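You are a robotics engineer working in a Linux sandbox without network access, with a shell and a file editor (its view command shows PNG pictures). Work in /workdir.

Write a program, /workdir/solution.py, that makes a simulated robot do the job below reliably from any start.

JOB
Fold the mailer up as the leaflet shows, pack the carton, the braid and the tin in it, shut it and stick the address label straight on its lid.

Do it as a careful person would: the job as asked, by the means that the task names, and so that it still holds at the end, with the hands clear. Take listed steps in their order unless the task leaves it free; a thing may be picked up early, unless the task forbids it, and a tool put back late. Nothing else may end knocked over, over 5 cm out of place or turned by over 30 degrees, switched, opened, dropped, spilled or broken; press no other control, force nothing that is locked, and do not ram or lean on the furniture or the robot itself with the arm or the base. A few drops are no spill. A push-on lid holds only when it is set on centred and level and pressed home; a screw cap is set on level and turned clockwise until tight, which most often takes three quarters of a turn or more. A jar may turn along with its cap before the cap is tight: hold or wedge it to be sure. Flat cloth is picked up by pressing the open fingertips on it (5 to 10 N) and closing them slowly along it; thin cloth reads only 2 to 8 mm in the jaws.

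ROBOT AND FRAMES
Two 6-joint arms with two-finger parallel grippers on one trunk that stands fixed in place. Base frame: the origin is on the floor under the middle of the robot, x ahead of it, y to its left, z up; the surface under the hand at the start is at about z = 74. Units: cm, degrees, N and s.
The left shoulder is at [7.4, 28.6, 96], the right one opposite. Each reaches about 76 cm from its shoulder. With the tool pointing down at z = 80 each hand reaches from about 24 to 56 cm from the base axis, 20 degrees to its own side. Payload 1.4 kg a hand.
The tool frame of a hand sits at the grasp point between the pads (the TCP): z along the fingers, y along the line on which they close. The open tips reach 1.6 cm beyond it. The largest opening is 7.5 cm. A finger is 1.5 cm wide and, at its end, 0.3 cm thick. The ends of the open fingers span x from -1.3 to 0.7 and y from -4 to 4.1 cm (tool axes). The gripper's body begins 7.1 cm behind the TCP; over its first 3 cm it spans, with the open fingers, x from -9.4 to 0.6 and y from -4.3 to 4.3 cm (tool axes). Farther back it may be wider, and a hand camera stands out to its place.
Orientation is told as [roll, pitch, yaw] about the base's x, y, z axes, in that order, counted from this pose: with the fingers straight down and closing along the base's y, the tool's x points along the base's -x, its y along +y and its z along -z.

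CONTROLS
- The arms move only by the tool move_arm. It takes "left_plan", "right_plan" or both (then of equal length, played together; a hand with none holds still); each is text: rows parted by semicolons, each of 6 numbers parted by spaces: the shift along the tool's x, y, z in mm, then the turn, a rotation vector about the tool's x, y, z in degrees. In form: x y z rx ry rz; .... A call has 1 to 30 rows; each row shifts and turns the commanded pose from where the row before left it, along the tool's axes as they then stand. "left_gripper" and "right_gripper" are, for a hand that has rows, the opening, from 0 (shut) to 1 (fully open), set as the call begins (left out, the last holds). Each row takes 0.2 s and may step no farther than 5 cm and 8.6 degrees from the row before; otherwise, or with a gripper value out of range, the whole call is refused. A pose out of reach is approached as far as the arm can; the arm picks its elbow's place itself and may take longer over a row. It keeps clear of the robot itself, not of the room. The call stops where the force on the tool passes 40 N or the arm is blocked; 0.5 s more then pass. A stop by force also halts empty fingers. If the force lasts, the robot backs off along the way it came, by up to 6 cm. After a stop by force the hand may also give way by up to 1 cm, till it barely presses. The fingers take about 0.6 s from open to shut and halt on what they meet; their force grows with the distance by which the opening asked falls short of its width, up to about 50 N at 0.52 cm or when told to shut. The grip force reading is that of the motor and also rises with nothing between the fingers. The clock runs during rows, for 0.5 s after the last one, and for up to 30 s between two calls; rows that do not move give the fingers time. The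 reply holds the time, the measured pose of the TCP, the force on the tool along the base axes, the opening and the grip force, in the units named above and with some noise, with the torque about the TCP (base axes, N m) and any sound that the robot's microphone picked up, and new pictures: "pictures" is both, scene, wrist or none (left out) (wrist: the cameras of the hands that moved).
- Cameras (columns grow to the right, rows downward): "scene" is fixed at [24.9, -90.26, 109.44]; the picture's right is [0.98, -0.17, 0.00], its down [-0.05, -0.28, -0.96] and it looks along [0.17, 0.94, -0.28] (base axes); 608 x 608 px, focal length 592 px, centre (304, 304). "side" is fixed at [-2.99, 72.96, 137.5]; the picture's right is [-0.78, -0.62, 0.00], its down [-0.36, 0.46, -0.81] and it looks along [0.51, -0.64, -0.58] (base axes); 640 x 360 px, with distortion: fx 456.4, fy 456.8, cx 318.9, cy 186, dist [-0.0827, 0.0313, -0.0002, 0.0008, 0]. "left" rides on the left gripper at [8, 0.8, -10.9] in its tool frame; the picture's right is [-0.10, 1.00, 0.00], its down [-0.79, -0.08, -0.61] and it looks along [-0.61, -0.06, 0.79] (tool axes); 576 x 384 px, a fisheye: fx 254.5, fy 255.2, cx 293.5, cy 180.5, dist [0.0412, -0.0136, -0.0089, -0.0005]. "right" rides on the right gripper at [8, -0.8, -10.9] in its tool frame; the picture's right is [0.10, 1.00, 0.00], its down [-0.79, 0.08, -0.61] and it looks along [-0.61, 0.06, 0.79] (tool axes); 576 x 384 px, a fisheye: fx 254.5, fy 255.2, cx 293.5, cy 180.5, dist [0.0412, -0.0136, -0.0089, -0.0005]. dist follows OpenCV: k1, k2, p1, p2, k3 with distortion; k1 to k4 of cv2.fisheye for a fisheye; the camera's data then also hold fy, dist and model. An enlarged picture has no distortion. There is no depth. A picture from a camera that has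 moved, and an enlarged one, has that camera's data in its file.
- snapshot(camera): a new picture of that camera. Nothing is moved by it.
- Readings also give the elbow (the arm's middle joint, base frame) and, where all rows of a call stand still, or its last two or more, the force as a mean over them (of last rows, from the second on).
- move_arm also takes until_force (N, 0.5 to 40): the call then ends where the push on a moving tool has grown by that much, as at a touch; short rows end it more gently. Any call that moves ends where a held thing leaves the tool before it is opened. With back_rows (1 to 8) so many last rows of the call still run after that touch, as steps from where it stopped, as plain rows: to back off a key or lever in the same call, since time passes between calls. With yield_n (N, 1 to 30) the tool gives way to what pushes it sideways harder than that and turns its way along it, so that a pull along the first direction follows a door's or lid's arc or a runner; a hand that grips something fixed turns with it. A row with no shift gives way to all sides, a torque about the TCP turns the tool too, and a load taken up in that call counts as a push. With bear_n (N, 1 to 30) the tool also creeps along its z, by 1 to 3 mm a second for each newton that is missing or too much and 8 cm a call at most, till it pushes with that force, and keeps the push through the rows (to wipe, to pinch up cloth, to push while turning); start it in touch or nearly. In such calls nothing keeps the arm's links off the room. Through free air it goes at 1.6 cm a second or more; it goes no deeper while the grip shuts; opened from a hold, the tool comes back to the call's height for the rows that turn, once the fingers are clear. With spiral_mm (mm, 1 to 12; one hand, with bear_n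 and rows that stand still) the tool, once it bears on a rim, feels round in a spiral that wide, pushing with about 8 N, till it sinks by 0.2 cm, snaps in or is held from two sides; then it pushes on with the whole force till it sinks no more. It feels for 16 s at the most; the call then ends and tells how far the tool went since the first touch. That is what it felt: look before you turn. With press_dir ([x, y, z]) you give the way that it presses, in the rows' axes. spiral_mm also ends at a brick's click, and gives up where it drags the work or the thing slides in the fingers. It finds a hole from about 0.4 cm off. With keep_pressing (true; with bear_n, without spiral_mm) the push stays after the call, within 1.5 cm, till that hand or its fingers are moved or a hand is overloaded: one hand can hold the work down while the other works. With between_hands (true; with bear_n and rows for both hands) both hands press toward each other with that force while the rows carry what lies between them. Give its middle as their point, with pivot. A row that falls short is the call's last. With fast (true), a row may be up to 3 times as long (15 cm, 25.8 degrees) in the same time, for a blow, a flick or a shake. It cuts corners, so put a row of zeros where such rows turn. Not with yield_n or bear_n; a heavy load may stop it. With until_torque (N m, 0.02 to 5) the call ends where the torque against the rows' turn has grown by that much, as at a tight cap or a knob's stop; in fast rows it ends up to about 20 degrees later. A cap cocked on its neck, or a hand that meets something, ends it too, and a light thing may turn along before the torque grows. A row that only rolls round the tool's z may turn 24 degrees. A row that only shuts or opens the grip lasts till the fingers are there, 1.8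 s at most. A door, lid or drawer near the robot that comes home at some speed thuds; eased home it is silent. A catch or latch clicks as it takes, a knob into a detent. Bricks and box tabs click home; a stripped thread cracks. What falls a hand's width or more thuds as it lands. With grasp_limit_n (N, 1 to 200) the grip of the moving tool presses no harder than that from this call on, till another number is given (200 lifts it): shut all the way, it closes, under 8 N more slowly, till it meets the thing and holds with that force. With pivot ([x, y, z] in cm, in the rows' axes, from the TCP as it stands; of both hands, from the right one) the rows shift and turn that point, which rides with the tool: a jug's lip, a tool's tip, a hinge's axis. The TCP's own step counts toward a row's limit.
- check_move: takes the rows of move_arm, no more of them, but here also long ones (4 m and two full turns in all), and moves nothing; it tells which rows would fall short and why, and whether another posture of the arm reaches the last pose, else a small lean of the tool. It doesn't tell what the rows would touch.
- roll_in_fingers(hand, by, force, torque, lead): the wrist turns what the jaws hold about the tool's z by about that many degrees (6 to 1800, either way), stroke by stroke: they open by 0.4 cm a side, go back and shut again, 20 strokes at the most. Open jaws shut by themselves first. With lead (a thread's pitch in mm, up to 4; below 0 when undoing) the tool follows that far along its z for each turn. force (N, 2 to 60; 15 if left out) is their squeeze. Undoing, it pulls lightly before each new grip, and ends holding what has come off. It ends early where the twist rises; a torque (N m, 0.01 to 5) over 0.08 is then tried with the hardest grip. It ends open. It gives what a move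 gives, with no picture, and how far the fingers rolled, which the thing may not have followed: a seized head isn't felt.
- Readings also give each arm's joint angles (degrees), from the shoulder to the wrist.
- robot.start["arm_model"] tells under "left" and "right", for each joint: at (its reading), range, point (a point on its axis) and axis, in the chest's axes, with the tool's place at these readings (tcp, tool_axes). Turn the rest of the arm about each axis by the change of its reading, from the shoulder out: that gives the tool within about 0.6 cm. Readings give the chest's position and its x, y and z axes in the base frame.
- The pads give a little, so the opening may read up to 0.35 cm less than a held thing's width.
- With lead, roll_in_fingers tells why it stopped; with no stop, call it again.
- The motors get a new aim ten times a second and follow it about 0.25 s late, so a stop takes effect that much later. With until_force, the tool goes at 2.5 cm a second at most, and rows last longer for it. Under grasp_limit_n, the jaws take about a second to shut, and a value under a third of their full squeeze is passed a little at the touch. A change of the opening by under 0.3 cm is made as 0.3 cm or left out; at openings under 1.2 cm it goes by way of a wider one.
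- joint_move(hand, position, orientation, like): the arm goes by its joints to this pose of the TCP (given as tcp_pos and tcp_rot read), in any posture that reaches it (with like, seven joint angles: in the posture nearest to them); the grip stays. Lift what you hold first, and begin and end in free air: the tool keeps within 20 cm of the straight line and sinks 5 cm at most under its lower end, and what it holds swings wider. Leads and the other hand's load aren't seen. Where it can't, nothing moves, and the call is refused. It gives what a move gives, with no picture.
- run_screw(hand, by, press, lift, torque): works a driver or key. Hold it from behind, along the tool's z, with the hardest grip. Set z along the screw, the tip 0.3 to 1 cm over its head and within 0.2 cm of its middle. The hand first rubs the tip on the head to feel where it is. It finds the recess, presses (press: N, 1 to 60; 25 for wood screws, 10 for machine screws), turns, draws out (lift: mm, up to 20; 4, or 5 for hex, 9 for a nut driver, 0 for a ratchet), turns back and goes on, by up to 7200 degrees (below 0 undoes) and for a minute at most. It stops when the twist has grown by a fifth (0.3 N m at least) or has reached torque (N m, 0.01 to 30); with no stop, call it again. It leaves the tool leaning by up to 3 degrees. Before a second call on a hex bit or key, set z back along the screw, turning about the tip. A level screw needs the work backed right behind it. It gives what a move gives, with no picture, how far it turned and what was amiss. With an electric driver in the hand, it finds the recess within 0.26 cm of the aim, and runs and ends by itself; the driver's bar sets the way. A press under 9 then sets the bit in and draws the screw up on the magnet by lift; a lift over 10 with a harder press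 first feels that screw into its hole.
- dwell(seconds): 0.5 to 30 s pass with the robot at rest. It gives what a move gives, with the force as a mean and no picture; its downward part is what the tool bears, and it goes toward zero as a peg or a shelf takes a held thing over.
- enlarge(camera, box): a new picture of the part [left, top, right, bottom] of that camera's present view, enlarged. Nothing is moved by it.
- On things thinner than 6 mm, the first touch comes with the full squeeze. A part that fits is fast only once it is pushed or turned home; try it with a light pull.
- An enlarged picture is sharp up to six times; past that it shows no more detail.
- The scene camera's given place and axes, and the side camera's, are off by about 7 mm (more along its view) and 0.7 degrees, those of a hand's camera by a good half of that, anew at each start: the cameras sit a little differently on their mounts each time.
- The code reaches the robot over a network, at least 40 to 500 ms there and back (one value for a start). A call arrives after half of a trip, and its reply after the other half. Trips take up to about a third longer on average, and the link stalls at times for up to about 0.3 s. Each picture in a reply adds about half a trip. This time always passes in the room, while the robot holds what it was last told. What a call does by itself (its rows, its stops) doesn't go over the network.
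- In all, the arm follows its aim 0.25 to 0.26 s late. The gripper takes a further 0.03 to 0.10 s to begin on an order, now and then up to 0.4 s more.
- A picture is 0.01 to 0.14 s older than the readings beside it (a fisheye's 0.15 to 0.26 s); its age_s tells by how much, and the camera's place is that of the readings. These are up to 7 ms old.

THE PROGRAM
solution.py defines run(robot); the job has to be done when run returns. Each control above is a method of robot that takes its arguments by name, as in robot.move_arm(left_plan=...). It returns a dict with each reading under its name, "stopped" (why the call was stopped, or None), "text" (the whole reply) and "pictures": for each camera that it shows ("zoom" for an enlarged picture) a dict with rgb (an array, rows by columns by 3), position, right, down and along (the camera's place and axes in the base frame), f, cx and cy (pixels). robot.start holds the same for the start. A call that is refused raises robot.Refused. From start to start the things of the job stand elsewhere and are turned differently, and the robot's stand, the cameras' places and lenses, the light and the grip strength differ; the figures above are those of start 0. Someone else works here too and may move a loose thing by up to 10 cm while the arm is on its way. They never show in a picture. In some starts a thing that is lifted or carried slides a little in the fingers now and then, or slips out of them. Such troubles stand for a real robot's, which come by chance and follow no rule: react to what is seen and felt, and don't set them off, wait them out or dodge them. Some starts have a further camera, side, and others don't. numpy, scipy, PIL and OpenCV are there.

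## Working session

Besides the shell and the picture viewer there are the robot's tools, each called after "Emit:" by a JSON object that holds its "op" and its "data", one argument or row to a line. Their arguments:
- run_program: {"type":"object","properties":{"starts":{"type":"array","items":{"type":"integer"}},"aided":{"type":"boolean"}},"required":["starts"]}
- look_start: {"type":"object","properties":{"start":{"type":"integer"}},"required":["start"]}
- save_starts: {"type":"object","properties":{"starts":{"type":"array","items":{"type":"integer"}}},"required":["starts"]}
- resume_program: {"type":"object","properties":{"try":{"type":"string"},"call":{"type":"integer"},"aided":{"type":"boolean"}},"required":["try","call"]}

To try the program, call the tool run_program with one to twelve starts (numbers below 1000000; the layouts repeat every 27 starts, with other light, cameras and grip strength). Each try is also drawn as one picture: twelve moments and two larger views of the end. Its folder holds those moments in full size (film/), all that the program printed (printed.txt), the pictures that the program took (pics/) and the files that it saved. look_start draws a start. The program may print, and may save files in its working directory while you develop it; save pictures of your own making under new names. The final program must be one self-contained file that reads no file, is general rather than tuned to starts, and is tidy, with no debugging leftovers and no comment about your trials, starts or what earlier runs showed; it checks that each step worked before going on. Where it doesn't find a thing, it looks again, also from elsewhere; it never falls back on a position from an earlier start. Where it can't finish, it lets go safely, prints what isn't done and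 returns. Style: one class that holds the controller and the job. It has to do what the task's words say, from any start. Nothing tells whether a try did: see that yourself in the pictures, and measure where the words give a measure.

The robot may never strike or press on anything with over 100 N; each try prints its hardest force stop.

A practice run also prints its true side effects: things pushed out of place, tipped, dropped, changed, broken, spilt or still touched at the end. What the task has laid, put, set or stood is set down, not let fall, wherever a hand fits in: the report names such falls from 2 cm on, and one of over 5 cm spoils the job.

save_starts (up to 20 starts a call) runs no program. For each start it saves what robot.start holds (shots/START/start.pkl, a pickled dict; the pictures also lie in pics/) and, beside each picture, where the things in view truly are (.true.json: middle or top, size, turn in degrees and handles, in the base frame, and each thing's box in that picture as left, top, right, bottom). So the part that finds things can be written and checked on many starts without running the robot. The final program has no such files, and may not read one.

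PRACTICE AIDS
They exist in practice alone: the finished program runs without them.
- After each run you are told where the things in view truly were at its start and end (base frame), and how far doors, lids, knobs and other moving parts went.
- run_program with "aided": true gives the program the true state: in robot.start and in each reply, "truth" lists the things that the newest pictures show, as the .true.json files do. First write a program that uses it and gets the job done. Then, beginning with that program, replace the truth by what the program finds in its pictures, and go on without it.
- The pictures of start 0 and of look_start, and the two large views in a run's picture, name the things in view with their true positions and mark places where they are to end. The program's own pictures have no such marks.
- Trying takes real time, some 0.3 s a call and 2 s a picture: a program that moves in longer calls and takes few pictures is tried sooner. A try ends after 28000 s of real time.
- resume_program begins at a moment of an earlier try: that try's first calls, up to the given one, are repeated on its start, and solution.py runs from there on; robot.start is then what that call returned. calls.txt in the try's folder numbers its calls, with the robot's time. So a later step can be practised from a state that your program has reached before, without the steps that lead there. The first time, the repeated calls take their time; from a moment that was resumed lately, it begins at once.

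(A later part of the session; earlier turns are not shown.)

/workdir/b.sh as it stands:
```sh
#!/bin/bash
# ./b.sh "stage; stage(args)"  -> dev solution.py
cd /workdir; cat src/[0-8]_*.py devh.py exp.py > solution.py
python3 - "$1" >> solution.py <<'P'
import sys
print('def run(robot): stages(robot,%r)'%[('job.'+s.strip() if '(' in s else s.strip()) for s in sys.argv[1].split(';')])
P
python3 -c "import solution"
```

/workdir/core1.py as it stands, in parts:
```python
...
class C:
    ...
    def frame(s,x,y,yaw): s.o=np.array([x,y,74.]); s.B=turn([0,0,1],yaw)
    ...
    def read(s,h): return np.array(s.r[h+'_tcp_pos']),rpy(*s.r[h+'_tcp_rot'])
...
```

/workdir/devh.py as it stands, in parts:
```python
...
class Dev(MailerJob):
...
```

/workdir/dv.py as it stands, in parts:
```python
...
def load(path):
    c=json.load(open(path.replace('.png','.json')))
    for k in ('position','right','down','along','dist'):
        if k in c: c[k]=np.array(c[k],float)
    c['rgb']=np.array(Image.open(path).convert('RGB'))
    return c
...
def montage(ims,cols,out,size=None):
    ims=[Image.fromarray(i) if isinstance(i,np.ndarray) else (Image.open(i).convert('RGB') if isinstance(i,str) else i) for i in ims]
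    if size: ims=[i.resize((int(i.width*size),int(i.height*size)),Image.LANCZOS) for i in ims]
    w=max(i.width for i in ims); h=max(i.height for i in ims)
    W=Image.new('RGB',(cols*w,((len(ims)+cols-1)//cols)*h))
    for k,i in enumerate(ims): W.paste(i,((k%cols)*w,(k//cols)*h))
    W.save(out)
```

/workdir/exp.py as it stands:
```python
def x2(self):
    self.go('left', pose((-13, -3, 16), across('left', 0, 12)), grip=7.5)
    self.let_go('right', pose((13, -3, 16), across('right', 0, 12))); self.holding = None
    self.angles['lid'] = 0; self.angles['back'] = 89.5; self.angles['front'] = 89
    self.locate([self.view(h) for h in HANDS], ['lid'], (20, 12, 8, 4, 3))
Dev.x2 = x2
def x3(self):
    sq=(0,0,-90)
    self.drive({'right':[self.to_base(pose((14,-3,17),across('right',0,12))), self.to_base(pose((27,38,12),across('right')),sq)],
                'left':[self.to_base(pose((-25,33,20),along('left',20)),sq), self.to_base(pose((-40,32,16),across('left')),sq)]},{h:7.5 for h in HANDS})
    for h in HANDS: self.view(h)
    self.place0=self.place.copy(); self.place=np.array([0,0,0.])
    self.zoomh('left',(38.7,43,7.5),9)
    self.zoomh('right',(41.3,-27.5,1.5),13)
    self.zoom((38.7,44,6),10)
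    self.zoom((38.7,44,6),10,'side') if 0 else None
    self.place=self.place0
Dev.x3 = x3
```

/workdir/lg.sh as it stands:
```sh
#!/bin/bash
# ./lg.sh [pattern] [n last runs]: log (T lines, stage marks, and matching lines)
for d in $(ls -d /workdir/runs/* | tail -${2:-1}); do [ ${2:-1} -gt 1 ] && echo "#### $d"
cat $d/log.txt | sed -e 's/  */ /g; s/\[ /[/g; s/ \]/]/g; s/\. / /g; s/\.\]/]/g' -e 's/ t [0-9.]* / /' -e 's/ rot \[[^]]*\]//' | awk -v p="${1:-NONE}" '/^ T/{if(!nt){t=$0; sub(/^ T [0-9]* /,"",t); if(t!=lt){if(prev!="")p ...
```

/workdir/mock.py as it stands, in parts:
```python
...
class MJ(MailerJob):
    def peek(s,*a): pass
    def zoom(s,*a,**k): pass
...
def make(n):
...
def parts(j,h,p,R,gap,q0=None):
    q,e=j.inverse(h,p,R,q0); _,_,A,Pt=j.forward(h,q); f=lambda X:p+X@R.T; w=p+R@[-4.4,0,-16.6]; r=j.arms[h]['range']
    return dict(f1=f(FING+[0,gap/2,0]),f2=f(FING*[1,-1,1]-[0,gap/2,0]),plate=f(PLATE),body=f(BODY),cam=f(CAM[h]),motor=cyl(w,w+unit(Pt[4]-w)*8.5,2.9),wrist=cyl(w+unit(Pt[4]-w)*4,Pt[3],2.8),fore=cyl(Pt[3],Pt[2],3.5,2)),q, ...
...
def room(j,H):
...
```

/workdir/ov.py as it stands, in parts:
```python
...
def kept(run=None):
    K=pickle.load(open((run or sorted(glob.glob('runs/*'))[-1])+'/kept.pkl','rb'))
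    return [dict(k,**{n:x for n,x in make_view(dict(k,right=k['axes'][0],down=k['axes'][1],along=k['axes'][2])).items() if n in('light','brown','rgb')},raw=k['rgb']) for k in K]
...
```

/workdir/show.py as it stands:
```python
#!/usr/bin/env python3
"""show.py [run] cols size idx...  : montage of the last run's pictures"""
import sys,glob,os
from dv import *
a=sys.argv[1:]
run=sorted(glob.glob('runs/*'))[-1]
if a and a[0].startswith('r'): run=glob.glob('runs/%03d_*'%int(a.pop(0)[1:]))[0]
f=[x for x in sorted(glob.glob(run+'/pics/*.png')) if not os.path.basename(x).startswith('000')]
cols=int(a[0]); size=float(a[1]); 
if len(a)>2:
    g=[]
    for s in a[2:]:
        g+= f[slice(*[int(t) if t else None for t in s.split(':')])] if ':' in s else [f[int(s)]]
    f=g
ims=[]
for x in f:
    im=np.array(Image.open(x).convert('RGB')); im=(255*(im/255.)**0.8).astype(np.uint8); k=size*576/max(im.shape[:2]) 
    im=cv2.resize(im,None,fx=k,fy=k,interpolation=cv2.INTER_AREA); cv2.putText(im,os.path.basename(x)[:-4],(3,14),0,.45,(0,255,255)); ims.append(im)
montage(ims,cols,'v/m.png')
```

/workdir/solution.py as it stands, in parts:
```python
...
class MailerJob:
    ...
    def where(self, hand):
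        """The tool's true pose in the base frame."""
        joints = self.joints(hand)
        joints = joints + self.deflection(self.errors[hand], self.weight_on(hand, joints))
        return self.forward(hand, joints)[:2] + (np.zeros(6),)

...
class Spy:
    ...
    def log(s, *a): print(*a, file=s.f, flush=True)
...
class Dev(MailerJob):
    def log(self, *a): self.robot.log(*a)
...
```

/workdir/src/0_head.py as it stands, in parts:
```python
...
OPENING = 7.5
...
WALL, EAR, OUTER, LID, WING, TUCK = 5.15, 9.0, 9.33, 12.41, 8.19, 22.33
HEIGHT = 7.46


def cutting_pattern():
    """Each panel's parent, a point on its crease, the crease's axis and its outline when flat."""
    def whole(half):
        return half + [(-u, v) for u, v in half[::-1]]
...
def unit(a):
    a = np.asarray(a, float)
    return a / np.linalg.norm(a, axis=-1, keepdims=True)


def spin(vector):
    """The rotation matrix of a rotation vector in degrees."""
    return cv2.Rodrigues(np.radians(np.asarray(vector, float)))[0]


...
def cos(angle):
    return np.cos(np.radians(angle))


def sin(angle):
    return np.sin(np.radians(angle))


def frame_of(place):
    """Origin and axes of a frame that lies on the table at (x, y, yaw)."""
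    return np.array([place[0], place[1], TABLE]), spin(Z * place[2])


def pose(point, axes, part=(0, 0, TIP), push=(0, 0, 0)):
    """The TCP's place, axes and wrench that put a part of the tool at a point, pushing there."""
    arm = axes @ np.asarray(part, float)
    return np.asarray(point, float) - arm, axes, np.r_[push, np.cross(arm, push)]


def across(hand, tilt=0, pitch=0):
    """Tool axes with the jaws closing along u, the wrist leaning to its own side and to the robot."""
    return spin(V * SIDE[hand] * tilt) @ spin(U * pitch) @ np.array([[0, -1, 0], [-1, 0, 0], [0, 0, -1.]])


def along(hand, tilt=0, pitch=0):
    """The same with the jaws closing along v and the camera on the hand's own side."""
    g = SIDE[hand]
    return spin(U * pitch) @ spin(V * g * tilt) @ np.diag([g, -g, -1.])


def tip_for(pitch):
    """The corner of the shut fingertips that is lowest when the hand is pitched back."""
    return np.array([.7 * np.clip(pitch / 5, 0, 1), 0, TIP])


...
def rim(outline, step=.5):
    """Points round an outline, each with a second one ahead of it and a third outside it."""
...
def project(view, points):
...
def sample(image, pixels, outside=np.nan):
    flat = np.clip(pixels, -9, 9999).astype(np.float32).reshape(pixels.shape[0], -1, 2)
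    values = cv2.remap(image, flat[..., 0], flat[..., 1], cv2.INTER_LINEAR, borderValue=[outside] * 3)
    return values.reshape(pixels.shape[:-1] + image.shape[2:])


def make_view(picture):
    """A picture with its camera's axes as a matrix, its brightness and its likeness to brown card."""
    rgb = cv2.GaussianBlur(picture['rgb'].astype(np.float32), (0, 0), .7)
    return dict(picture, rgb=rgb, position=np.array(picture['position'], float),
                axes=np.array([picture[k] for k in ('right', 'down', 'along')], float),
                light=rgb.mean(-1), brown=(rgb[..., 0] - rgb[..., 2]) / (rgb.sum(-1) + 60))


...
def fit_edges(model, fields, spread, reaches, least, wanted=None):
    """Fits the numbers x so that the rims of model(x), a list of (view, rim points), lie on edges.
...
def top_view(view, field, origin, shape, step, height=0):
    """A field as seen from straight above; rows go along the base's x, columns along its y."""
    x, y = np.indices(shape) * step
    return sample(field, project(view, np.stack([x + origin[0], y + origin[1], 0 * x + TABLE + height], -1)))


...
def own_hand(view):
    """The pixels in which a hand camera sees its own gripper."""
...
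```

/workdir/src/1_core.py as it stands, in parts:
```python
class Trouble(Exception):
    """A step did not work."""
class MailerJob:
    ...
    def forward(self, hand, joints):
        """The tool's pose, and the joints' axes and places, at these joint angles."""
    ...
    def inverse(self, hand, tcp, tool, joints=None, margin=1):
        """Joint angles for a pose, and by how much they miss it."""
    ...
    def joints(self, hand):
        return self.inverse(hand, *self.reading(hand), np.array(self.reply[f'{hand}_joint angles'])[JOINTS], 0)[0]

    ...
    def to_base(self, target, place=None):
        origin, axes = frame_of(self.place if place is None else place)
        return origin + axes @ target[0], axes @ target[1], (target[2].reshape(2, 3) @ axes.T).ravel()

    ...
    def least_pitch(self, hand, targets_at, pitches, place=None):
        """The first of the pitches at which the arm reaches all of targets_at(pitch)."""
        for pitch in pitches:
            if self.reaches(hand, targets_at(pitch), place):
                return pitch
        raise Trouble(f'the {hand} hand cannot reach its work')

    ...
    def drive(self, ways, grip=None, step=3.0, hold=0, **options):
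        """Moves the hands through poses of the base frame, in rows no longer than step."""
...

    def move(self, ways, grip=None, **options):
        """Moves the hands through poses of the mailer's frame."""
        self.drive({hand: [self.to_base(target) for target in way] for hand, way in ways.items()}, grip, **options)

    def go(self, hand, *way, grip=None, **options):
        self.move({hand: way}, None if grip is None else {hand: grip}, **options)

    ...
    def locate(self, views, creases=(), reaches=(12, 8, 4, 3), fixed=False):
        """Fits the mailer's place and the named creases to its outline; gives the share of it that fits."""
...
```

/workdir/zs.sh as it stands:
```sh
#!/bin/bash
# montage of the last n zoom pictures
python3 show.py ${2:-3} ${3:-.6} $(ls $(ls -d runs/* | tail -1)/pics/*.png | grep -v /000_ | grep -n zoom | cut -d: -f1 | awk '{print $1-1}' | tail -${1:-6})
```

```bash
cd /workdir; cat >> src/0_head.py <<'E'


def rectangle(size):
    return np.array([(-1, -1), (1, -1), (1, 1), (-1, 1)]) * size[:2] / 2


def best_place(evidence, origin, step, size, yaws, border=.8):
    """The place (x, y, yaw) at which a rectangle best covers a top view's evidence, and its share of a perfect match."""
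    half, best = int((np.hypot(*size[:2]) / 2 + border) / step) + 2, (-np.inf, None)
    for yaw in yaws:
        inner, outer = (cv2.fillPoly(np.zeros((2 * half + 1,) * 2, np.uint8),
                                     [np.int32(8 * (rectangle(size + more) @ spin(Z * yaw)[:2, :2].T / step + half)[:, ::-1])],
                                     1, cv2.LINE_8, 3).astype(np.float32) for more in (0, 2 * border))
        template = inner / inner.sum() - (outer - inner) / (outer - inner).sum()
        _, score, _, (column, row) = cv2.minMaxLoc(cv2.matchTemplate(np.float32(evidence), template, cv2.TM_CCORR))
        if score > best[0]:
            best = score, np.array([origin[0] + (row + half) * step, origin[1] + (column + half) * step, yaw])
    return best[1], best[0]


def fit_outline(views, fields, place, outline, height, least, reaches=(8, 5, 3)):
    """Fits a level outline's place to the edges of the fields; also gives the share of it that fits."""
    points = rim(outline, .3) + Z * height

    def model(x):
        origin, axes = frame_of(place + x)
        return [(view, origin + points @ axes.T) for view in views]

    def wanted(x):
        return np.concatenate([sample(np.float32(own_hand(view)), project(view, points[:, :1]), 1)[:, 0] < .5
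                               for view, points in model(x)])

    x, _, seen = fit_edges(model, fields, [1, 1, 8], reaches, least, wanted)
    return place + x, seen.sum() / max(wanted(x).sum(), len(points) / 2)


def find_label(view, near, height):
    """The place of the white label, lying level at this height, and how surely it is seen."""
    origin, step = np.asarray(near[:2]) - 16, .2
    blue = np.log(np.where(own_hand(view), np.nan, view['rgb'][..., 2] + 10)).astype(np.float32)
    top = top_view(view, blue, origin, (160, 160), step, height)
    place, contrast = best_place(np.nan_to_num(top - np.nanmedian(top)), origin, step, LABEL, range(-150, -29, 3))
    place, share = fit_outline([view], [np.nan_to_num(blue)], place, rectangle(LABEL), height, .15)
    return place, share * (contrast > .2)
E
python3 - <<'E'
p='/workdir/src/0_head.py'; s=open(p).read()
s=s.replace("HEIGHT = 7.46\n","HEIGHT = 7.46\n\n# The label's size, and the height at which the feeder holds it out.\nLABEL = np.array([6, 8.5])\nFEEDER = 7.5\n")
open(p,'w').write(s)
E
./b.sh "$(cat stages.txt); x3"; cat ov.py; cat > t.py <<'E'
exec(open('solution.py').read())
V_=pickle.load(open('runs/064_start2/kept.pkl','rb'))
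v=V_[0]; v=dict(v,**{k:x for k,x in make_view(v).items() if k in('rgb','light','brown')})
print(v['hand'],v['position'])
t=time.time(); print(find_label(v,(42,44),7.5),time.time()-t)
print([t for t in v['truth'] if 'label' in t['name']])
E
python3 t.py
```

```text
import pickle,sys,glob
exec(open('solution.py').read())
from dv import montage
def kept(run=None):
    K=pickle.load(open((run or sorted(glob.glob('runs/*'))[-1])+'/kept.pkl','rb'))
    return [dict(k,**{n:x for n,x in make_view(dict(k,right=k['axes'][0],down=k['axes'][1],along=k['axes'][2])).items() if n in('light','brown','rgb')},raw=k['rgb']) for k in K]
def tstate(v,base={}):
    T={t['name']:t for t in v['truth']}; A=dict(base)
    for n,t in T.items():
        if 'now' in t: A[n[7:].replace(' wall top',' top').replace(' wall','').replace('lid wing','wing').replace('tuck flap','tuck')]=t['now']
    return (np.r_[T['mailer']['centre'][:2],T['mailer']['yaw']] if 'mailer' in T else None),A
def over(v,place,A,col=(0,255,0),im=None,s=2):
    im=cv2.resize(v['raw'],None,fx=s,fy=s,interpolation=cv2.INTER_CUBIC) if im is None else im
    for P in mailer_rims(place,A).values():
        for q in project(v,P[:,0]): cv2.circle(im,(int((q[0]+.5)*s),int((q[1]+.5)*s)),1,col,-1)
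    return im
left [ 24.24  40.75 102.34]
(array([ 38.68,  43.65, -64.4 ]), np.float64(0.1774193548387097)) 0.03776907920837402
[{'name': 'address label', 'centre': [38.7, 43.0, 81.5], 'size': [6.0, 8.5, 0.0], 'yaw': -68.0, 'tilt': 0, 'foot_top_z': [81.4, 81.6]}, {'name': 'label feeder', 'centre': [42.5, 44.6, 77.7], 'size': [12.0, 11.8, 7.5], 'yaw': -68.0, 'tilt': 0, 'foot_top_z': [74.0, 81.5]}]
```

```bash
cd /workdir; cat > t.py <<'E'
exec(open('ov.py').read())
v=kept()[0]
place,sh=find_label(v,(42,44),7.5)
im=cv2.resize(v['raw'],None,fx=3,fy=3,interpolation=cv2.INTER_CUBIC)
o,B=frame_of(place)
for q in project(v,o+(rim(rectangle(LABEL))[:,0]+7.5*Z)@B.T): cv2.circle(im,(int((q[0]+.5)*3),int((q[1]+.5)*3)),1,(0,255,0),-1)
top=top_view(v,v['rgb'],(28,32),(250,250),.1,7.5)
montage([im[100:800,300:1100],cv2.resize(np.uint8(np.nan_to_num(top)),None,fx=2,fy=2)],2,'v/m.png')
E
python3 t.py
```

```text
(no output)
```

View /workdir/v/m.png

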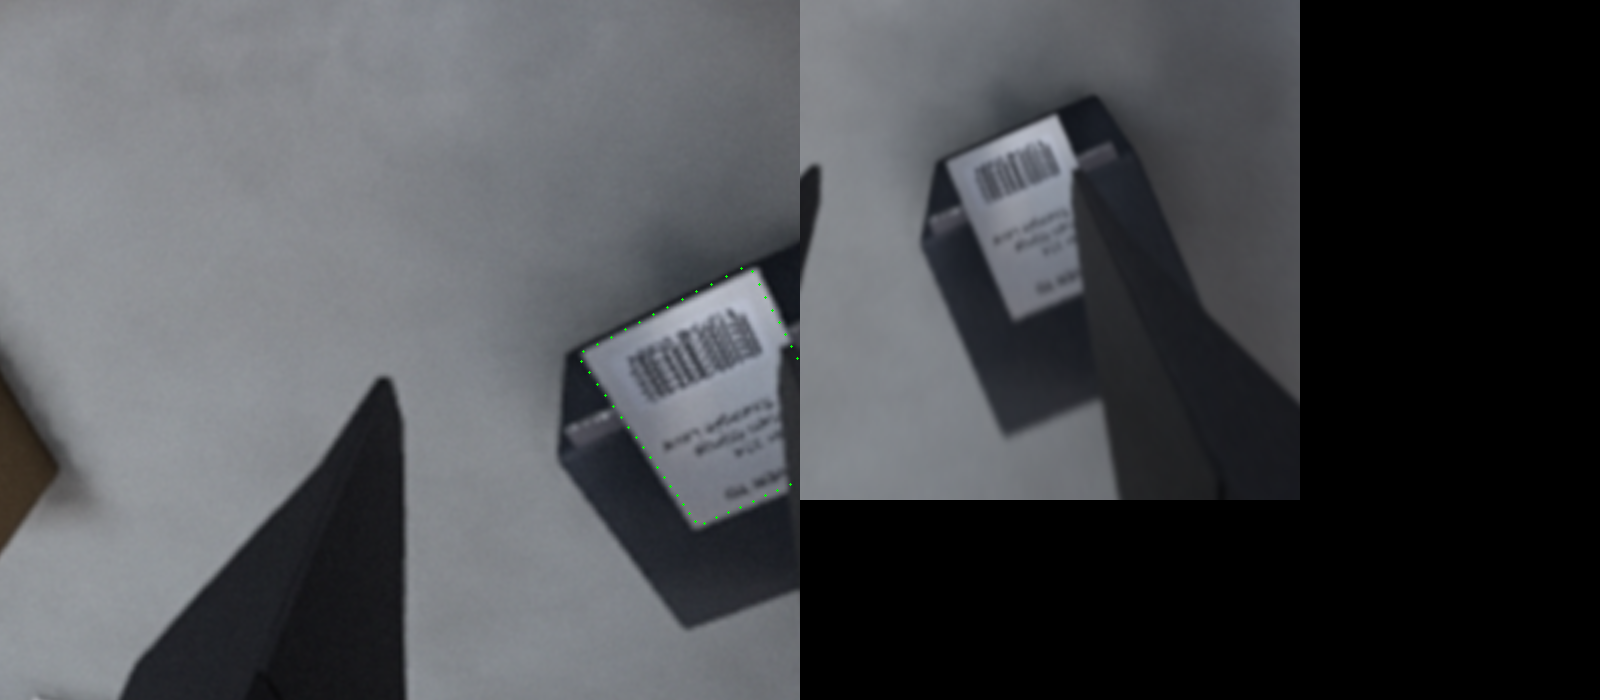

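```bash
cd /workdir; python3 - <<'E'
p='/workdir/src/0_head.py'; s=open(p).read()
s=s.replace("""        return [(view, origin + points @ axes.T) for view in views]

    def wanted(x):
        return np.concatenate([sample(np.float32(own_hand(view)), project(view, points[:, :1]), 1)[:, 0] < .5
                               for view, points in model(x)])
""","""        return [(view, origin + points @ axes.T) for view in views]

    def wanted(x):
        return np.concatenate([sample(view['light'], project(view, points[:, :1]), 0)[:, 0] > .5 for view, points in model(x)])
""").replace("""    points = rim(outline, .3) + Z * height
""","""    points = rim(outline, .3) + Z * height
    views = [dict(view, light=np.float32(~own_hand(view))) for view in views]
""")
s=s.replace("""def tip_for(pitch):""",'''def edgewise(turn, tilt, side):
    """Tool axes with one jaw over the other, pointing along v but turned aside and tilted down."""
    return spin(-U * tilt) @ spin(Z * turn) @ np.array([side * U, -side * Z, V]).T


def tip_for(pitch):''')
open(p,'w').write(s)
p='/workdir/src/1_core.py'; s=open(p).read()
s=s.replace('''    def move(self, ways, grip=None, **options):
        """Moves the hands through poses of the mailer's frame."""
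        self.drive({hand: [self.to_base(target) for target in way] for hand, way in ways.items()}, grip, **options)
''','''    def move(self, ways, grip=None, place=None, **options):
        """Moves the hands through poses of the mailer's frame, or of the frame at another place."""
        self.drive({hand: [self.to_base(target, place) for target in way] for hand, way in ways.items()}, grip, **options)

    def swing(self, hand, target, place=None):
        """Poses of the base frame by which the joints turn evenly to a target, the tool not sinking on the way."""
        start, goal = self.aim[hand], self.to_base(target, place)
        first, last = self.inverse(hand, *start[:2], self.joints(hand))[0], self.inverse(hand, *goal[:2])[0]
        way = []
        for share in np.linspace(0, 1, 3 + int(np.abs(last - first).max() / 15))[1:-1]:
            tcp, tool = self.forward(hand, first + (last - first) * share)[:2]
            way.append((tcp + Z * max(0, min(start[0][2], goal[0][2]) - tcp[2]), tool, np.zeros(6)))
        return way + [goal]
''')
open(p,'w').write(s)
E
cat > src/6_label.py <<'E'

    # ------------------------------------------------------------ the label

    def spot_label(self):
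        """Looks at the feeder until the label is seen from straight in front of it; gives its place."""
        place, sure = np.r_[self.feeder.mean(0) - (4, 0), -90], False
        for up in (9, 5, 5, 12, 5, 5):
            def at(pitch):
                return pose((0, -3.2, FEEDER + up), across('left', 0, pitch))

            pitch = self.least_pitch('left', lambda p: [at(p)], range(0, 46, 5), place)
            self.drive({'left': self.swing('left', at(pitch), place)}, {'left': OPENING}, step=4)
            seen, share = find_label(self.view('left'), place, FEEDER)
            self.log('== label', seen, share)
            if share > .6:
                if sure and (np.abs(seen - place) < [1.5, 1.5, 6]).all():
                    return seen
                place = seen
            sure = share > .6
        raise Trouble('the label was not found')
E
python3 - <<'E'
p='/workdir/exp.py'; s=open(p).read()
s=s[:s.index('def x3')]+'''
def zoomb(self, P, half=8, cam='scene'):
    pl=self.place; self.place=np.zeros(3); self.zoom(P,half,cam); self.place=pl
Dev.zoomb=zoomb
def x3(self):
    self.go('right',pose((14,-3,17),across('right',0,12)))
    self.go('left',pose((-18,-3,18),across('left',0,12)))
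    self.label=self.spot_label()
Dev.x3 = x3
def x4(self):
    L=self.label; R=edgewise(25,30,-1); tip=np.array([0,-3.05,FEEDER+.25]); P=(*L[:2],7.5); back=-unit(R[:,2]*[1,1,0])
    self.drive({'left':self.swing('left',pose(tip+4*back+5*Z,R),L)},{'left':2.4})
    self.go('left',pose(tip+3*back,R),place=L,step=2); self.zoomb(P)
    self.go('left',pose(tip,R),place=L,step=.7,hold=1); self.zoomb(P); self.peek('left')
    self.go('left',pose(tip,R),place=L,grip=0,hold=5,grasp_limit_n=20); self.zoomb(P); self.peek('left')
    self.go('left',pose(tip+(0,0,1),R),place=L,step=.5); self.zoomb(P)
    self.go('left',pose(tip+(0,0,2.5),R),place=L,step=.5); self.zoomb(P)
    self.go('left',pose(tip+(0,-1,7),R),place=L,step=1); self.zoomb(P+3*Z); self.peek('left')
Dev.x4 = x4
'''
open(p,'w').write(s)
E
./b.sh "$(cat stages.txt); x3; x4"
```

```text
(no output)
```

Emit:
{"op": "resume_program", "data": {
  "try": "063_start2",
  "call": 255,
  "aided": true
}}

```text
start 2: the program ran to its end; ended at 561 s after 24 calls; force stops 0; side effects: parcel label is still touched; picture: runs/065_start2/film.png
truly, at the start (base frame, cm): mailer middle [39.3, 2.9, 74.1], turned -25.0 degrees; carton middle [33.9, -24.0, 75.2], turned -113.0 degrees; mailer inside top [39.5, 3.2, 74.3], turned -25.0 degrees; braid middle [41.3, -27.5, 75.2], turned -120.0 degrees; tin middle [48.8, -31.1, 75.2], turned -108.0 degrees; address label middle [38.7, 43.0, 81.5], turned -68.0 degrees; mailer left outer wall middle [27.6, 8.4, 74.1], turned to -0.0 degrees (shut 90.0, open 0.0); mailer left wall top middle [24.0, 10.2, 74.1], turned to 0.0 degrees (shut 90.0, open 0.0); mailer left inner wall middle [20.4, 11.8, 74.1], turned to 0.0 degrees (shut 90.0, open 0.0);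 mailer left front ear middle [25.4, -0.1, 74.1], turned to -0.0 degrees (shut 90.0, open 0.0); mailer left back ear middle [32.8, 15.5, 74.1], turned to 0.0 degrees (shut 90.0, open 0.0); mailer front wall middle [35.5, -5.0, 74.1], turned to 0.0 degrees (shut 90.0, open 0.0); mailer back wall middle [43.1, 10.8, 74.1], turned to -0.0 degrees (shut 90.0, open 0.0); mailer left lid wing middle [36.9, 23.2, 74.1], turned to 0.0 degrees (shut 90.0, open 0.0); mailer lid middle [46.8, 18.6, 74.1], turned to -0.0 degrees (shut 90.0, open 0.0); order tray middle [41.3, -27.5, 74.6], turned -116.0 degrees
truly, at the end (base frame, cm): mailer middle [39.0, -1.9, 74.1], turned -85.0 degrees; carton middle [33.9, -24.0, 75.2], turned -113.0 degrees; braid middle [41.3, -27.5, 75.2], turned -120.0 degrees; tin middle [48.8, -31.1, 75.2], turned -108.0 degrees; address label middle [37.6, 42.2, 86.2], turned -70.0 degrees; mailer right wall top middle [39.8, -10.9, 81.5], turned to 85.9 degrees (shut 90.0, open 0.0); label feeder middle [42.5, 44.6, 77.7], turned -68.0 degrees; mailer right front ear middle [36.9, -11.2, 77.7], turned to 89.5 degrees (shut 90.0, open 0.0); mailer right lid wing middle [39.9, -9.5, 78.6], turned to 103.1 degrees (shut 90.0, open 0.0); mailer right outer wall middle [39.8, -11.2, 77.8], turned to 89.6 degrees (shut 90.0, open 0.0); mailer lid middle [39.0, -1.9, 81.2], turned to 91.5 degrees (shut 90.0, open 0.0); mailer front wall middle [33.8, -2.4, 77.8], turned to 89.3 degrees (shut 90.0, open 0.0); mailer tuck flap middle [34.1, -2.4, 77.7], turned to 88.1 degrees (shut 90.0, open 0.0); mailer back wall middle [44.1, -1.5, 77.8], turned to 91.0 degrees (shut 90.0, open 0.0); order tray middle [41.3, -27.5, 74.6], turned -116.0 degrees; mailer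 left wall top middle [38.2, 7.1, 81.5], turned to 85.0 degrees (shut 90.0, open 0.0)
truly, parts that move: mailer left outer wall turns from 90 (shut) to 0 (open) degrees: -0 at the start, -0 to 89.6 on the way, 89.6 at the end; mailer left wall top turns from 90 (shut) to 0 (open) degrees: 0 at the start, 0 to 85 on the way, 85 at the end; mailer left inner wall turns from 90 (shut) to 0 (open) degrees: 0 at the start, 0 to 94.4 on the way, 94.4 at the end; mailer left front ear turns from 90 (shut) to 0 (open) degrees: -0 at the start, -0 to -0 on the way, -0 at the end; mailer left back ear turns from 90 (shut) to 0 (open) degrees: 0 at the start, 0 to 0 on the way, 0 at the end; mailer front wall turns from 90 (shut) to 0 (open) degrees: 0 at the start, 0 to 89.3 on the way, 89.3 at the end; mailer back wall turns from 90 (shut) to 0 (open) degrees: -0 at the start, -0 to 91 on the way, 91 at the end; mailer left lid wing turns from 90 (shut) to 0 (open) degrees: 0 at the start, 0 to 0 on the way, 0 at the end
```

```bash
cd /workdir; NT=1 ./lg.sh . | cut -c1-200; ./zs.sh 6 3 .8
```

```text
== x3 from call 255 real 0
256 r aim [14 -3 17] err [0.03 -0.03 0.11] F [3 -3 -2] g 0.0 44.6 
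257 l aim [-18 -3 18] err [-0.04 -0.05 -0.34] F [-2 -4 -2] g 2.2 0.1 
258 l aim [-49.02 -0.51 16.5] err [-0.16 0.25 -0.34] F [3 -7 -2] g 7.48 0.0 
== label [38.75 43.62 -66.72] 0.96875
260 l aim [-43.86 -3.62 12.5] err [0.04 -0.24 -0.57] F [-3 3 -0] g 7.48 0.0 
== label [38.86 43.55 -67.06] 0.6770833333333334
== x4 from call 262 real 12
263 l aim [-40.79 -5.95 12.75] err [0.1 -0.1 -0.5] F [0 1 -1] g 2.41 0.1 
264 l aim [-41.56 -5.31 7.75] err [0.08 -0.36 -0.31] F [1 -1 2] g 2.41 0.0 
266 l aim [-43.86 -3.39 7.75] err [-0.04 -0.29 -0.34] F [1 -1 3] g 2.41 0.1 
269 l aim [-43.86 -3.39 7.75] err [-0.12 0.18 0.62] F [0 -1 6] g 0.03 58.3 
272 l aim [-43.86 -3.39 8.75] err [-0.04 -0.07 -0.12] F [1 1 -2] g 0.03 58.1 
274 l aim [-43.86 -3.39 10.25] err [0.12 -0.06 -0.31] F [-1 2 -4] g 0.03 58.3 
276 l aim [-43.49 -4.32 14.75] err [0.1 0 -0.39] F [-2 1 -2] g 0.03 57.8 
== end at call 279 real 43
```

View /workdir/v/m.png

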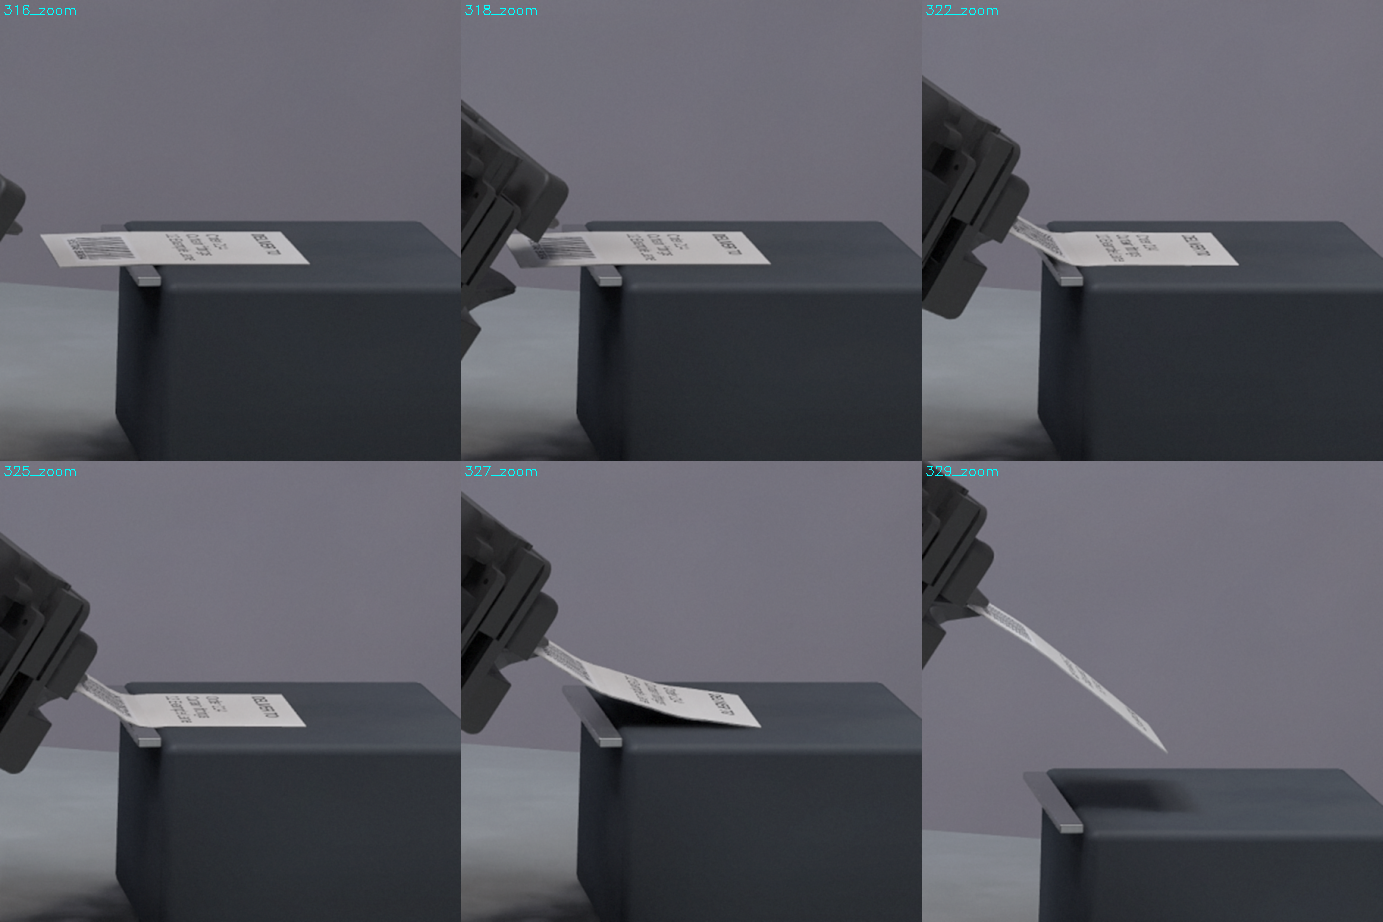

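```bash
cd /workdir
cat >> exp.py <<'E'
def x5(self):
    R=edgewise(25,30,-1); top=HEIGHT+.15; P=(2.6,0,8)
    def at(v,z): return pose((2.6,v,top+z),R)
    self.go('right',pose((11,-2,17),across('right',10,5)),grip=7.5)
    self.angles.update({'lid':91,'tuck':88,'left wing':103,'right wing':103})
    self.locate([self.view('right')],[],(20,12,8,4,3))
    self.drive({'left':self.swing('left',pose((-12,-3,top+9),R))})
    self.go('left',at(-1.6,6),hold=1); self.zoom(P,9); self.view('right')
    self.go('left',at(-1.6,4.3),step=.5); self.zoom(P,9); self.view('right')
    self.go('left',at(-2.3,2.7),at(-2.65,1.0),step=.5); self.zoom(P,9); self.view('right')
Dev.x5 = x5
def x6(self):
    R=edgewise(25,30,-1); top=HEIGHT+.15; P=(2.6,0,8)
    def at(v,z): return pose((2.6,v,top+z),R)
    def dab(v,up=0,f=0): return pose((2.6,v,top+up),along('right',30,0),tip_for(30),-f*Z)
    self.go('right',pose((12,3,16),along('right',30)),dab(2.8,3),dab(2.8,1),grip=0)
    self.go('right',dab(2.8),dab(2.8,0,4),step=.4,hold=2); self.zoom(P,9)
    self.go('left',at(-2.65,1.0),grip=1,hold=3); self.zoom(P,9)
    self.go('left',at(-5,1.0),step=.4); self.zoom(P,9)
    self.go('left',at(-7,2),at(-7,8),step=1.5); self.go('right',dab(2.8),dab(2.8,3));self.zoom(P,9); self.view('right')
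Dev.x6 = x6
E
./b.sh "$(cat stages.txt); x3; x4; x5; x6"
```

```text
(no output)
```

Emit:
{"op": "resume_program", "data": {
  "try": "065_start2",
  "call": 279,
  "aided": true
}}

```text
start 2: the program ran to its end; ended at 568 s after 4 calls; force stops 0; side effects: parcel label is still touched; picture: runs/066_start2/film.png
truly, at the start (base frame, cm): mailer middle [39.3, 2.9, 74.1], turned -25.0 degrees; carton middle [33.9, -24.0, 75.2], turned -113.0 degrees; mailer inside top [39.5, 3.2, 74.3], turned -25.0 degrees; braid middle [41.3, -27.5, 75.2], turned -120.0 degrees; tin middle [48.8, -31.1, 75.2], turned -108.0 degrees; address label middle [38.7, 43.0, 81.5], turned -68.0 degrees; mailer left outer wall middle [27.6, 8.4, 74.1], turned to -0.0 degrees (shut 90.0, open 0.0); mailer left wall top middle [24.0, 10.2, 74.1], turned to 0.0 degrees (shut 90.0, open 0.0); mailer left inner wall middle [20.4, 11.8, 74.1], turned to 0.0 degrees (shut 90.0, open 0.0); mailer left front ear middle [25.4, -0.1, 74.1], turned to -0.0 degrees (shut 90.0, open 0.0); mailer left back ear middle [32.8, 15.5, 74.1], turned to 0.0 degrees (shut 90.0, open 0.0); mailer front wall middle [35.5, -5.0, 74.1], turned to 0.0 degrees (shut 90.0, open 0.0); mailer back wall middle [43.1, 10.8, 74.1], turned to -0.0 degrees (shut 90.0, open 0.0); mailer left lid wing middle [36.9, 23.2, 74.1], turned to 0.0 degrees (shut 90.0, open 0.0); mailer lid middle [46.8, 18.6, 74.1], turned to -0.0 degrees (shut 90.0, open 0.0); order tray middle [41.3, -27.5, 74.6], turned -116.0 degrees
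truly, at the end (base frame, cm): mailer middle [39.0, -1.9, 74.1], turned -85.0 degrees; carton middle [33.9, -24.0, 75.2], turned -113.0 degrees; braid middle [41.3, -27.5, 75.2], turned -120.0 degrees; tin middle [48.8, -31.1, 75.2], turned -108.0 degrees; address label middle [37.6, 9.7, 87.9], turned -86.0 degrees; mailer left wall top middle [38.2, 7.1, 81.5], turned to 85.0 degrees (shut 90.0, open 0.0); mailer right wall top middle [39.8, -10.9, 81.5], turned to 85.9 degrees (shut 90.0, open 0.0); mailer left outer wall middle [38.2, 7.4, 77.8], turned to 89.6 degrees (shut 90.0, open 0.0); mailer left inner wall middle [38.2, 6.7, 77.9], turned to 94.4 degrees (shut 90.0, open 0.0); mailer right lid wing middle [39.9, -9.5, 78.6], turned to 103.1 degrees (shut 90.0, open 0.0); mailer right inner wall middle [39.8, -10.5, 77.9], turned to 93.6 degrees (shut 90.0, open 0.0); mailer right outer wall middle [39.8, -11.2, 77.8], turned to 89.6 degrees (shut 90.0, open 0.0); mailer lid middle [39.0, -1.9, 81.2], turned to 91.5 degrees (shut 90.0, open 0.0); mailer front wall middle [33.8, -2.4, 77.8], turned to 89.3 degrees (shut 90.0, open 0.0); mailer tuck flap middle [34.1, -2.4, 77.7], turned to 88.1 degrees (shut 90.0, open 0.0); mailer back wall middle [44.1, -1.5, 77.8], turned to 91.0 degrees (shut 90.0, open 0.0)
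truly, parts that move: mailer left outer wall turns from 90 (shut) to 0 (open) degrees: -0 at the start, -0 to 89.6 on the way, 89.6 at the end; mailer left wall top turns from 90 (shut) to 0 (open) degrees: 0 at the start, 0 to 85 on the way, 85 at the end; mailer left inner wall turns from 90 (shut) to 0 (open) degrees: 0 at the start, 0 to 94.4 on the way, 94.4 at the end; mailer left front ear turns from 90 (shut) to 0 (open) degrees: -0 at the start, -0 to -0 on the way, -0 at the end; mailer left back ear turns from 90 (shut) to 0 (open) degrees: 0 at the start, 0 to 0 on the way, 0 at the end; mailer front wall turns from 90 (shut) to 0 (open) degrees: 0 at the start, 0 to 89.3 on the way, 89.3 at the end; mailer back wall turns from 90 (shut) to 0 (open) degrees: -0 at the start, -0 to 91 on the way, 91 at the end; mailer left lid wing turns from 90 (shut) to 0 (open) degrees: 0 at the start, 0 to 0 on the way, 0 at the end
```

```bash
cd /workdir; NT=1 ./lg.sh . | cut -c1-200; ./zs.sh 7 4 .7
```

```text
== x5 from call 279 real 0
280 r aim [11 -2 17] err [0.2 -0.02 0.12] F [2 -2 -1] g 7.51 0.0 
== loc 0.99 [39.75 -1.4 -83.95] {}
282 l aim [-12 -3 16.61] err [0.19 -0.09 -0.44] F [-6 0 1] g 0.03 58.0 
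282 l aim [2.6 -1.6 13.61] err [-14.41 -1.49 2.56] F [-6 0 1] g 0.03 58.0 
ERR Trouble("a pose is out of the left hand's reach") x5:1305 go:612 move:599 drive:1224 drive:566 plan:585 command_for:540
== end at call 283 real 11
```

View /workdir/v/m.png

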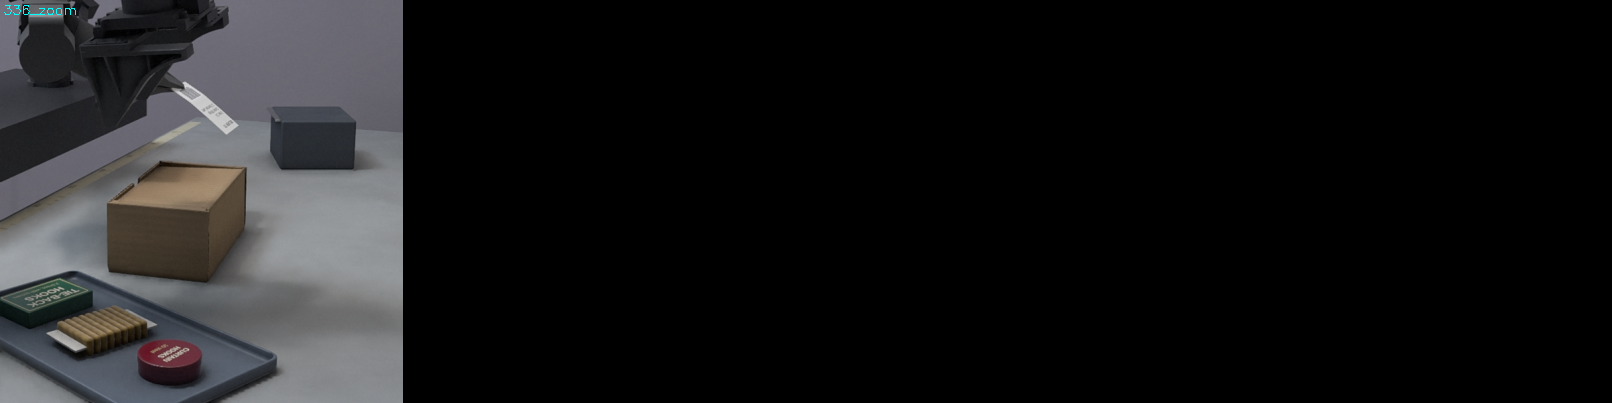

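```bash
cd /workdir; export OMP_NUM_THREADS=1 OPENBLAS_NUM_THREADS=1; cat > t.py <<'E'
from mock import *
from multiprocessing import Pool
def ok(j,h,place,tips,R):
    for tip in tips:
        p,Rb,_=j.to_base(pose(np.array(tip),R),place)
        q,e=j.inverse(h,p,Rb,None,5)
        if e>.1: return False
        P,q,m=parts(j,h,p,Rb,2,q)
        for w,d,n in room(j,{h:(P,q,m)}):
            if w=='feeder' and n[1:] in('f1','f2'): continue
            if d<1: return False
    return True
B=[(x,y,w) for x in (39,43) for y in (-4,2,8) for w in (-110,-100,-90,-80)]
def one(a):
    phi,s=a; out=''
    def f(j,pl,tips):
        r=[th for th in (20,30,40,50,60,70) if ok(j,'left',pl,tips,edgewise(phi,th,s))]
        return str(r[0]//10) if r else '-'
    for j in J:
        l=j.T['address label']; out+=f(j,(*l['centre'][:2],l['yaw']),[(0,-3,8),(0,-5.5,8.5),(0,-2,12)])
    for i,b in enumerate(B): out+=' '*(i%4==0)+f(J[2],b,[(2.6,-2,14),(2.6,-6,8.6),(2.6,-2.6,8.6)])
    return f'{phi:4d} {s:2d} '+out
J=[make(n) for n in range(27)]
print(' '*8+''.join(str(n%10) for n in range(27)))
for o in Pool(2).map(one,[(phi,s) for s in (1,-1) for phi in range(-60,61,15)]): print(o)
E
python3 t.py
```

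```text
        012345678901234567890123456
 -60  1 --3-2-2432-25-22-5----52-2- 33-- 34-- 235- 233- 234- 234-
 -45  1 3-4-2-3542-26-2245----52-22 333- 34-- 344- 233- 233- 234-
 -30  1 225-223542-262222522-4-2223 3--- 343- 344- 232- 333- 333-
 -15  1 22443245532362222-2224-2223 4--- 4--- 44-- 22-- 33-- 333-
   0  1 32554246-423-2232-3224-2233 ---- 4--- 4--- 2--- 3--- 33--
  15  1 32554225-423-2232-3225-3234 ---- ---- ---- ---- 2--- 3---
  30  1 534543---322-3233-4324-3336 ---- ---- ---- ---- ---- ----
  45  1 53-525----3--6224-4336-2426 ---- ---- ---- ---- ---- ----
  60  1 54---6----4--7--4-544--24-6 ---- ---- ---- ---- ---- ----
 -60 -1 ------3-4---6----6----5---- 3444 3444 3455 3333 3444 3344
 -45 -1 ------455--36-22-5----5---- 3344 3344 4444 3333 3333 3333
 -30 -1 --5-3-4644-36-22-3----32-2- 3444 3444 4444 2333 3333 3333
 -15 -1 --5-4-3634-35-23-2----22-3- 4444 4444 4444 3332 3332 3332
   0 -1 -25-4-2524-33-2322----2323- 4443 4443 4443 3322 3322 3322
  15 -1 534-3-2323-23-2232----22336 444- 4443 4443 322- 3222 3222
  30 -1 532-2-2322-22-2242-3--22426 54-- 543- 543- 22-- 222- 2223
  45 -1 432-252222-22-224-44---2425 ---- 5--- 53-- ---- 2--- 22--
  60 -1 432-25-2-2-2--223-5----2423 ---- ---- ---- ---- ---- ----
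```

```bash
cd /workdir; python3 - <<'E'
p='/workdir/exp.py'; s=open(p).read()
a=s.index('def x4'); b=s.index('Dev.x4')
s=s[:a]+'''def x4(self):
    L=self.label; th=45; R=edgewise(10,th,-1); low=np.array([0,-2.4,FEEDER+.1]); tip=np.array([0,-1.45-1.5*cos(th),FEEDER+1.5*sin(th)]); P=(*L[:2],7.5); back=-unit(R[:,2]*[1,1,0])
    self.drive({'left':self.swing('left',pose(low+4*back+5*Z,R),L)},{'left':3})
    self.go('left',pose(low+3.5*back,R),place=L,step=2)
    self.go('left',pose(low,R),place=L,step=.7,hold=1); self.zoomb(P)
    self.go('left',pose(tip,R),place=L,grip=0,hold=5,step=.4,grasp_limit_n=20); self.zoomb(P)
    self.go('left',pose(tip+(0,0,2),R),place=L,step=.5)
    self.go('left',pose(tip+(0,0,8),R),place=L,step=1); self.zoomb(P+3*Z)
'''+s[b:]
s=s.replace("edgewise(25,30,-1); top","edgewise(10,40,-1); top")
s=s.replace("at(-1.6,6),hold=1)","at(-.6,7),hold=1)").replace("at(-1.6,4.3),step=.5)","at(-.6,5.1),step=.5)").replace("at(-2.3,2.7),at(-2.65,1.0),step=.5)","at(-1.8,3.3),at(-2.3,1.1),step=.5)").replace("at(-2.65,1.0),grip=1","at(-2.3,1.1),grip=1").replace("at(-5,1.0)","at(-5,1.3)")
open(p,'w').write(s)
E
./b.sh "$(cat stages.txt); x3; x4; x5; x6"
```

```text
(no output)
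```

Emit:
{"op": "resume_program", "data": {
  "try": "065_start2",
  "call": 262,
  "aided": true
}}

```text
start 2: the program ran to its end; ended at 565 s after 15 calls; force stops 0; side effects: parcel label is still touched; picture: runs/067_start2/film.png
truly, at the start (base frame, cm): mailer middle [39.3, 2.9, 74.1], turned -25.0 degrees; carton middle [33.9, -24.0, 75.2], turned -113.0 degrees; mailer inside top [39.5, 3.2, 74.3], turned -25.0 degrees; braid middle [41.3, -27.5, 75.2], turned -120.0 degrees; tin middle [48.8, -31.1, 75.2], turned -108.0 degrees; address label middle [38.7, 43.0, 81.5], turned -68.0 degrees; mailer left outer wall middle [27.6, 8.4, 74.1], turned to -0.0 degrees (shut 90.0, open 0.0); mailer left wall top middle [24.0, 10.2, 74.1], turned to 0.0 degrees (shut 90.0, open 0.0); mailer left inner wall middle [20.4, 11.8, 74.1], turned to 0.0 degrees (shut 90.0, open 0.0); mailer left front ear middle [25.4, -0.1, 74.1], turned to -0.0 degrees (shut 90.0, open 0.0); mailer left back ear middle [32.8, 15.5, 74.1], turned to 0.0 degrees (shut 90.0, open 0.0); mailer front wall middle [35.5, -5.0, 74.1], turned to 0.0 degrees (shut 90.0, open 0.0); mailer back wall middle [43.1, 10.8, 74.1], turned to -0.0 degrees (shut 90.0, open 0.0); mailer left lid wing middle [36.9, 23.2, 74.1], turned to 0.0 degrees (shut 90.0, open 0.0); mailer lid middle [46.8, 18.6, 74.1], turned to -0.0 degrees (shut 90.0, open 0.0); order tray middle [41.3, -27.5, 74.6], turned -116.0 degrees
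truly, at the end (base frame, cm): mailer middle [39.0, -1.9, 74.1], turned -85.0 degrees; carton middle [33.9, -24.0, 75.2], turned -113.0 degrees; braid middle [41.3, -27.5, 75.2], turned -120.0 degrees; tin middle [48.8, -31.1, 75.2], turned -108.0 degrees; address label middle [38.7, 1.7, 86.9], turned -85.0 degrees; mailer lid middle [39.0, -1.9, 81.2], turned to 91.5 degrees (shut 90.0, open 0.0); mailer left wall top middle [38.2, 7.1, 81.5], turned to 85.0 degrees (shut 90.0, open 0.0); mailer right wall top middle [39.8, -10.9, 81.5], turned to 85.9 degrees (shut 90.0, open 0.0); mailer front wall middle [33.8, -2.4, 77.8], turned to 89.3 degrees (shut 90.0, open 0.0); mailer left inner wall middle [38.2, 6.7, 77.9], turned to 94.4 degrees (shut 90.0, open 0.0); mailer left outer wall middle [38.2, 7.4, 77.8], turned to 89.6 degrees (shut 90.0, open 0.0); mailer back wall middle [44.1, -1.5, 77.8], turned to 91.0 degrees (shut 90.0, open 0.0); mailer right lid wing middle [39.9, -9.5, 78.6], turned to 103.1 degrees (shut 90.0, open 0.0); mailer right outer wall middle [39.8, -11.2, 77.8], turned to 89.6 degrees (shut 90.0, open 0.0); mailer right inner wall middle [39.8, -10.5, 77.9], turned to 93.6 degrees (shut 90.0, open 0.0); order tray middle [41.3, -27.5, 74.6], turned -116.0 degrees
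truly, parts that move: mailer left outer wall turns from 90 (shut) to 0 (open) degrees: -0 at the start, -0 to 89.6 on the way, 89.6 at the end; mailer left wall top turns from 90 (shut) to 0 (open) degrees: 0 at the start, 0 to 85 on the way, 85 at the end; mailer left inner wall turns from 90 (shut) to 0 (open) degrees: 0 at the start, 0 to 94.4 on the way, 94.4 at the end; mailer left front ear turns from 90 (shut) to 0 (open) degrees: -0 at the start, -0 to -0 on the way, -0 at the end; mailer left back ear turns from 90 (shut) to 0 (open) degrees: 0 at the start, 0 to 0 on the way, 0 at the end; mailer front wall turns from 90 (shut) to 0 (open) degrees: 0 at the start, 0 to 89.3 on the way, 89.3 at the end; mailer back wall turns from 90 (shut) to 0 (open) degrees: -0 at the start, -0 to 91 on the way, 91 at the end; mailer left lid wing turns from 90 (shut) to 0 (open) degrees: 0 at the start, 0 to 0 on the way, 0 at the end
```

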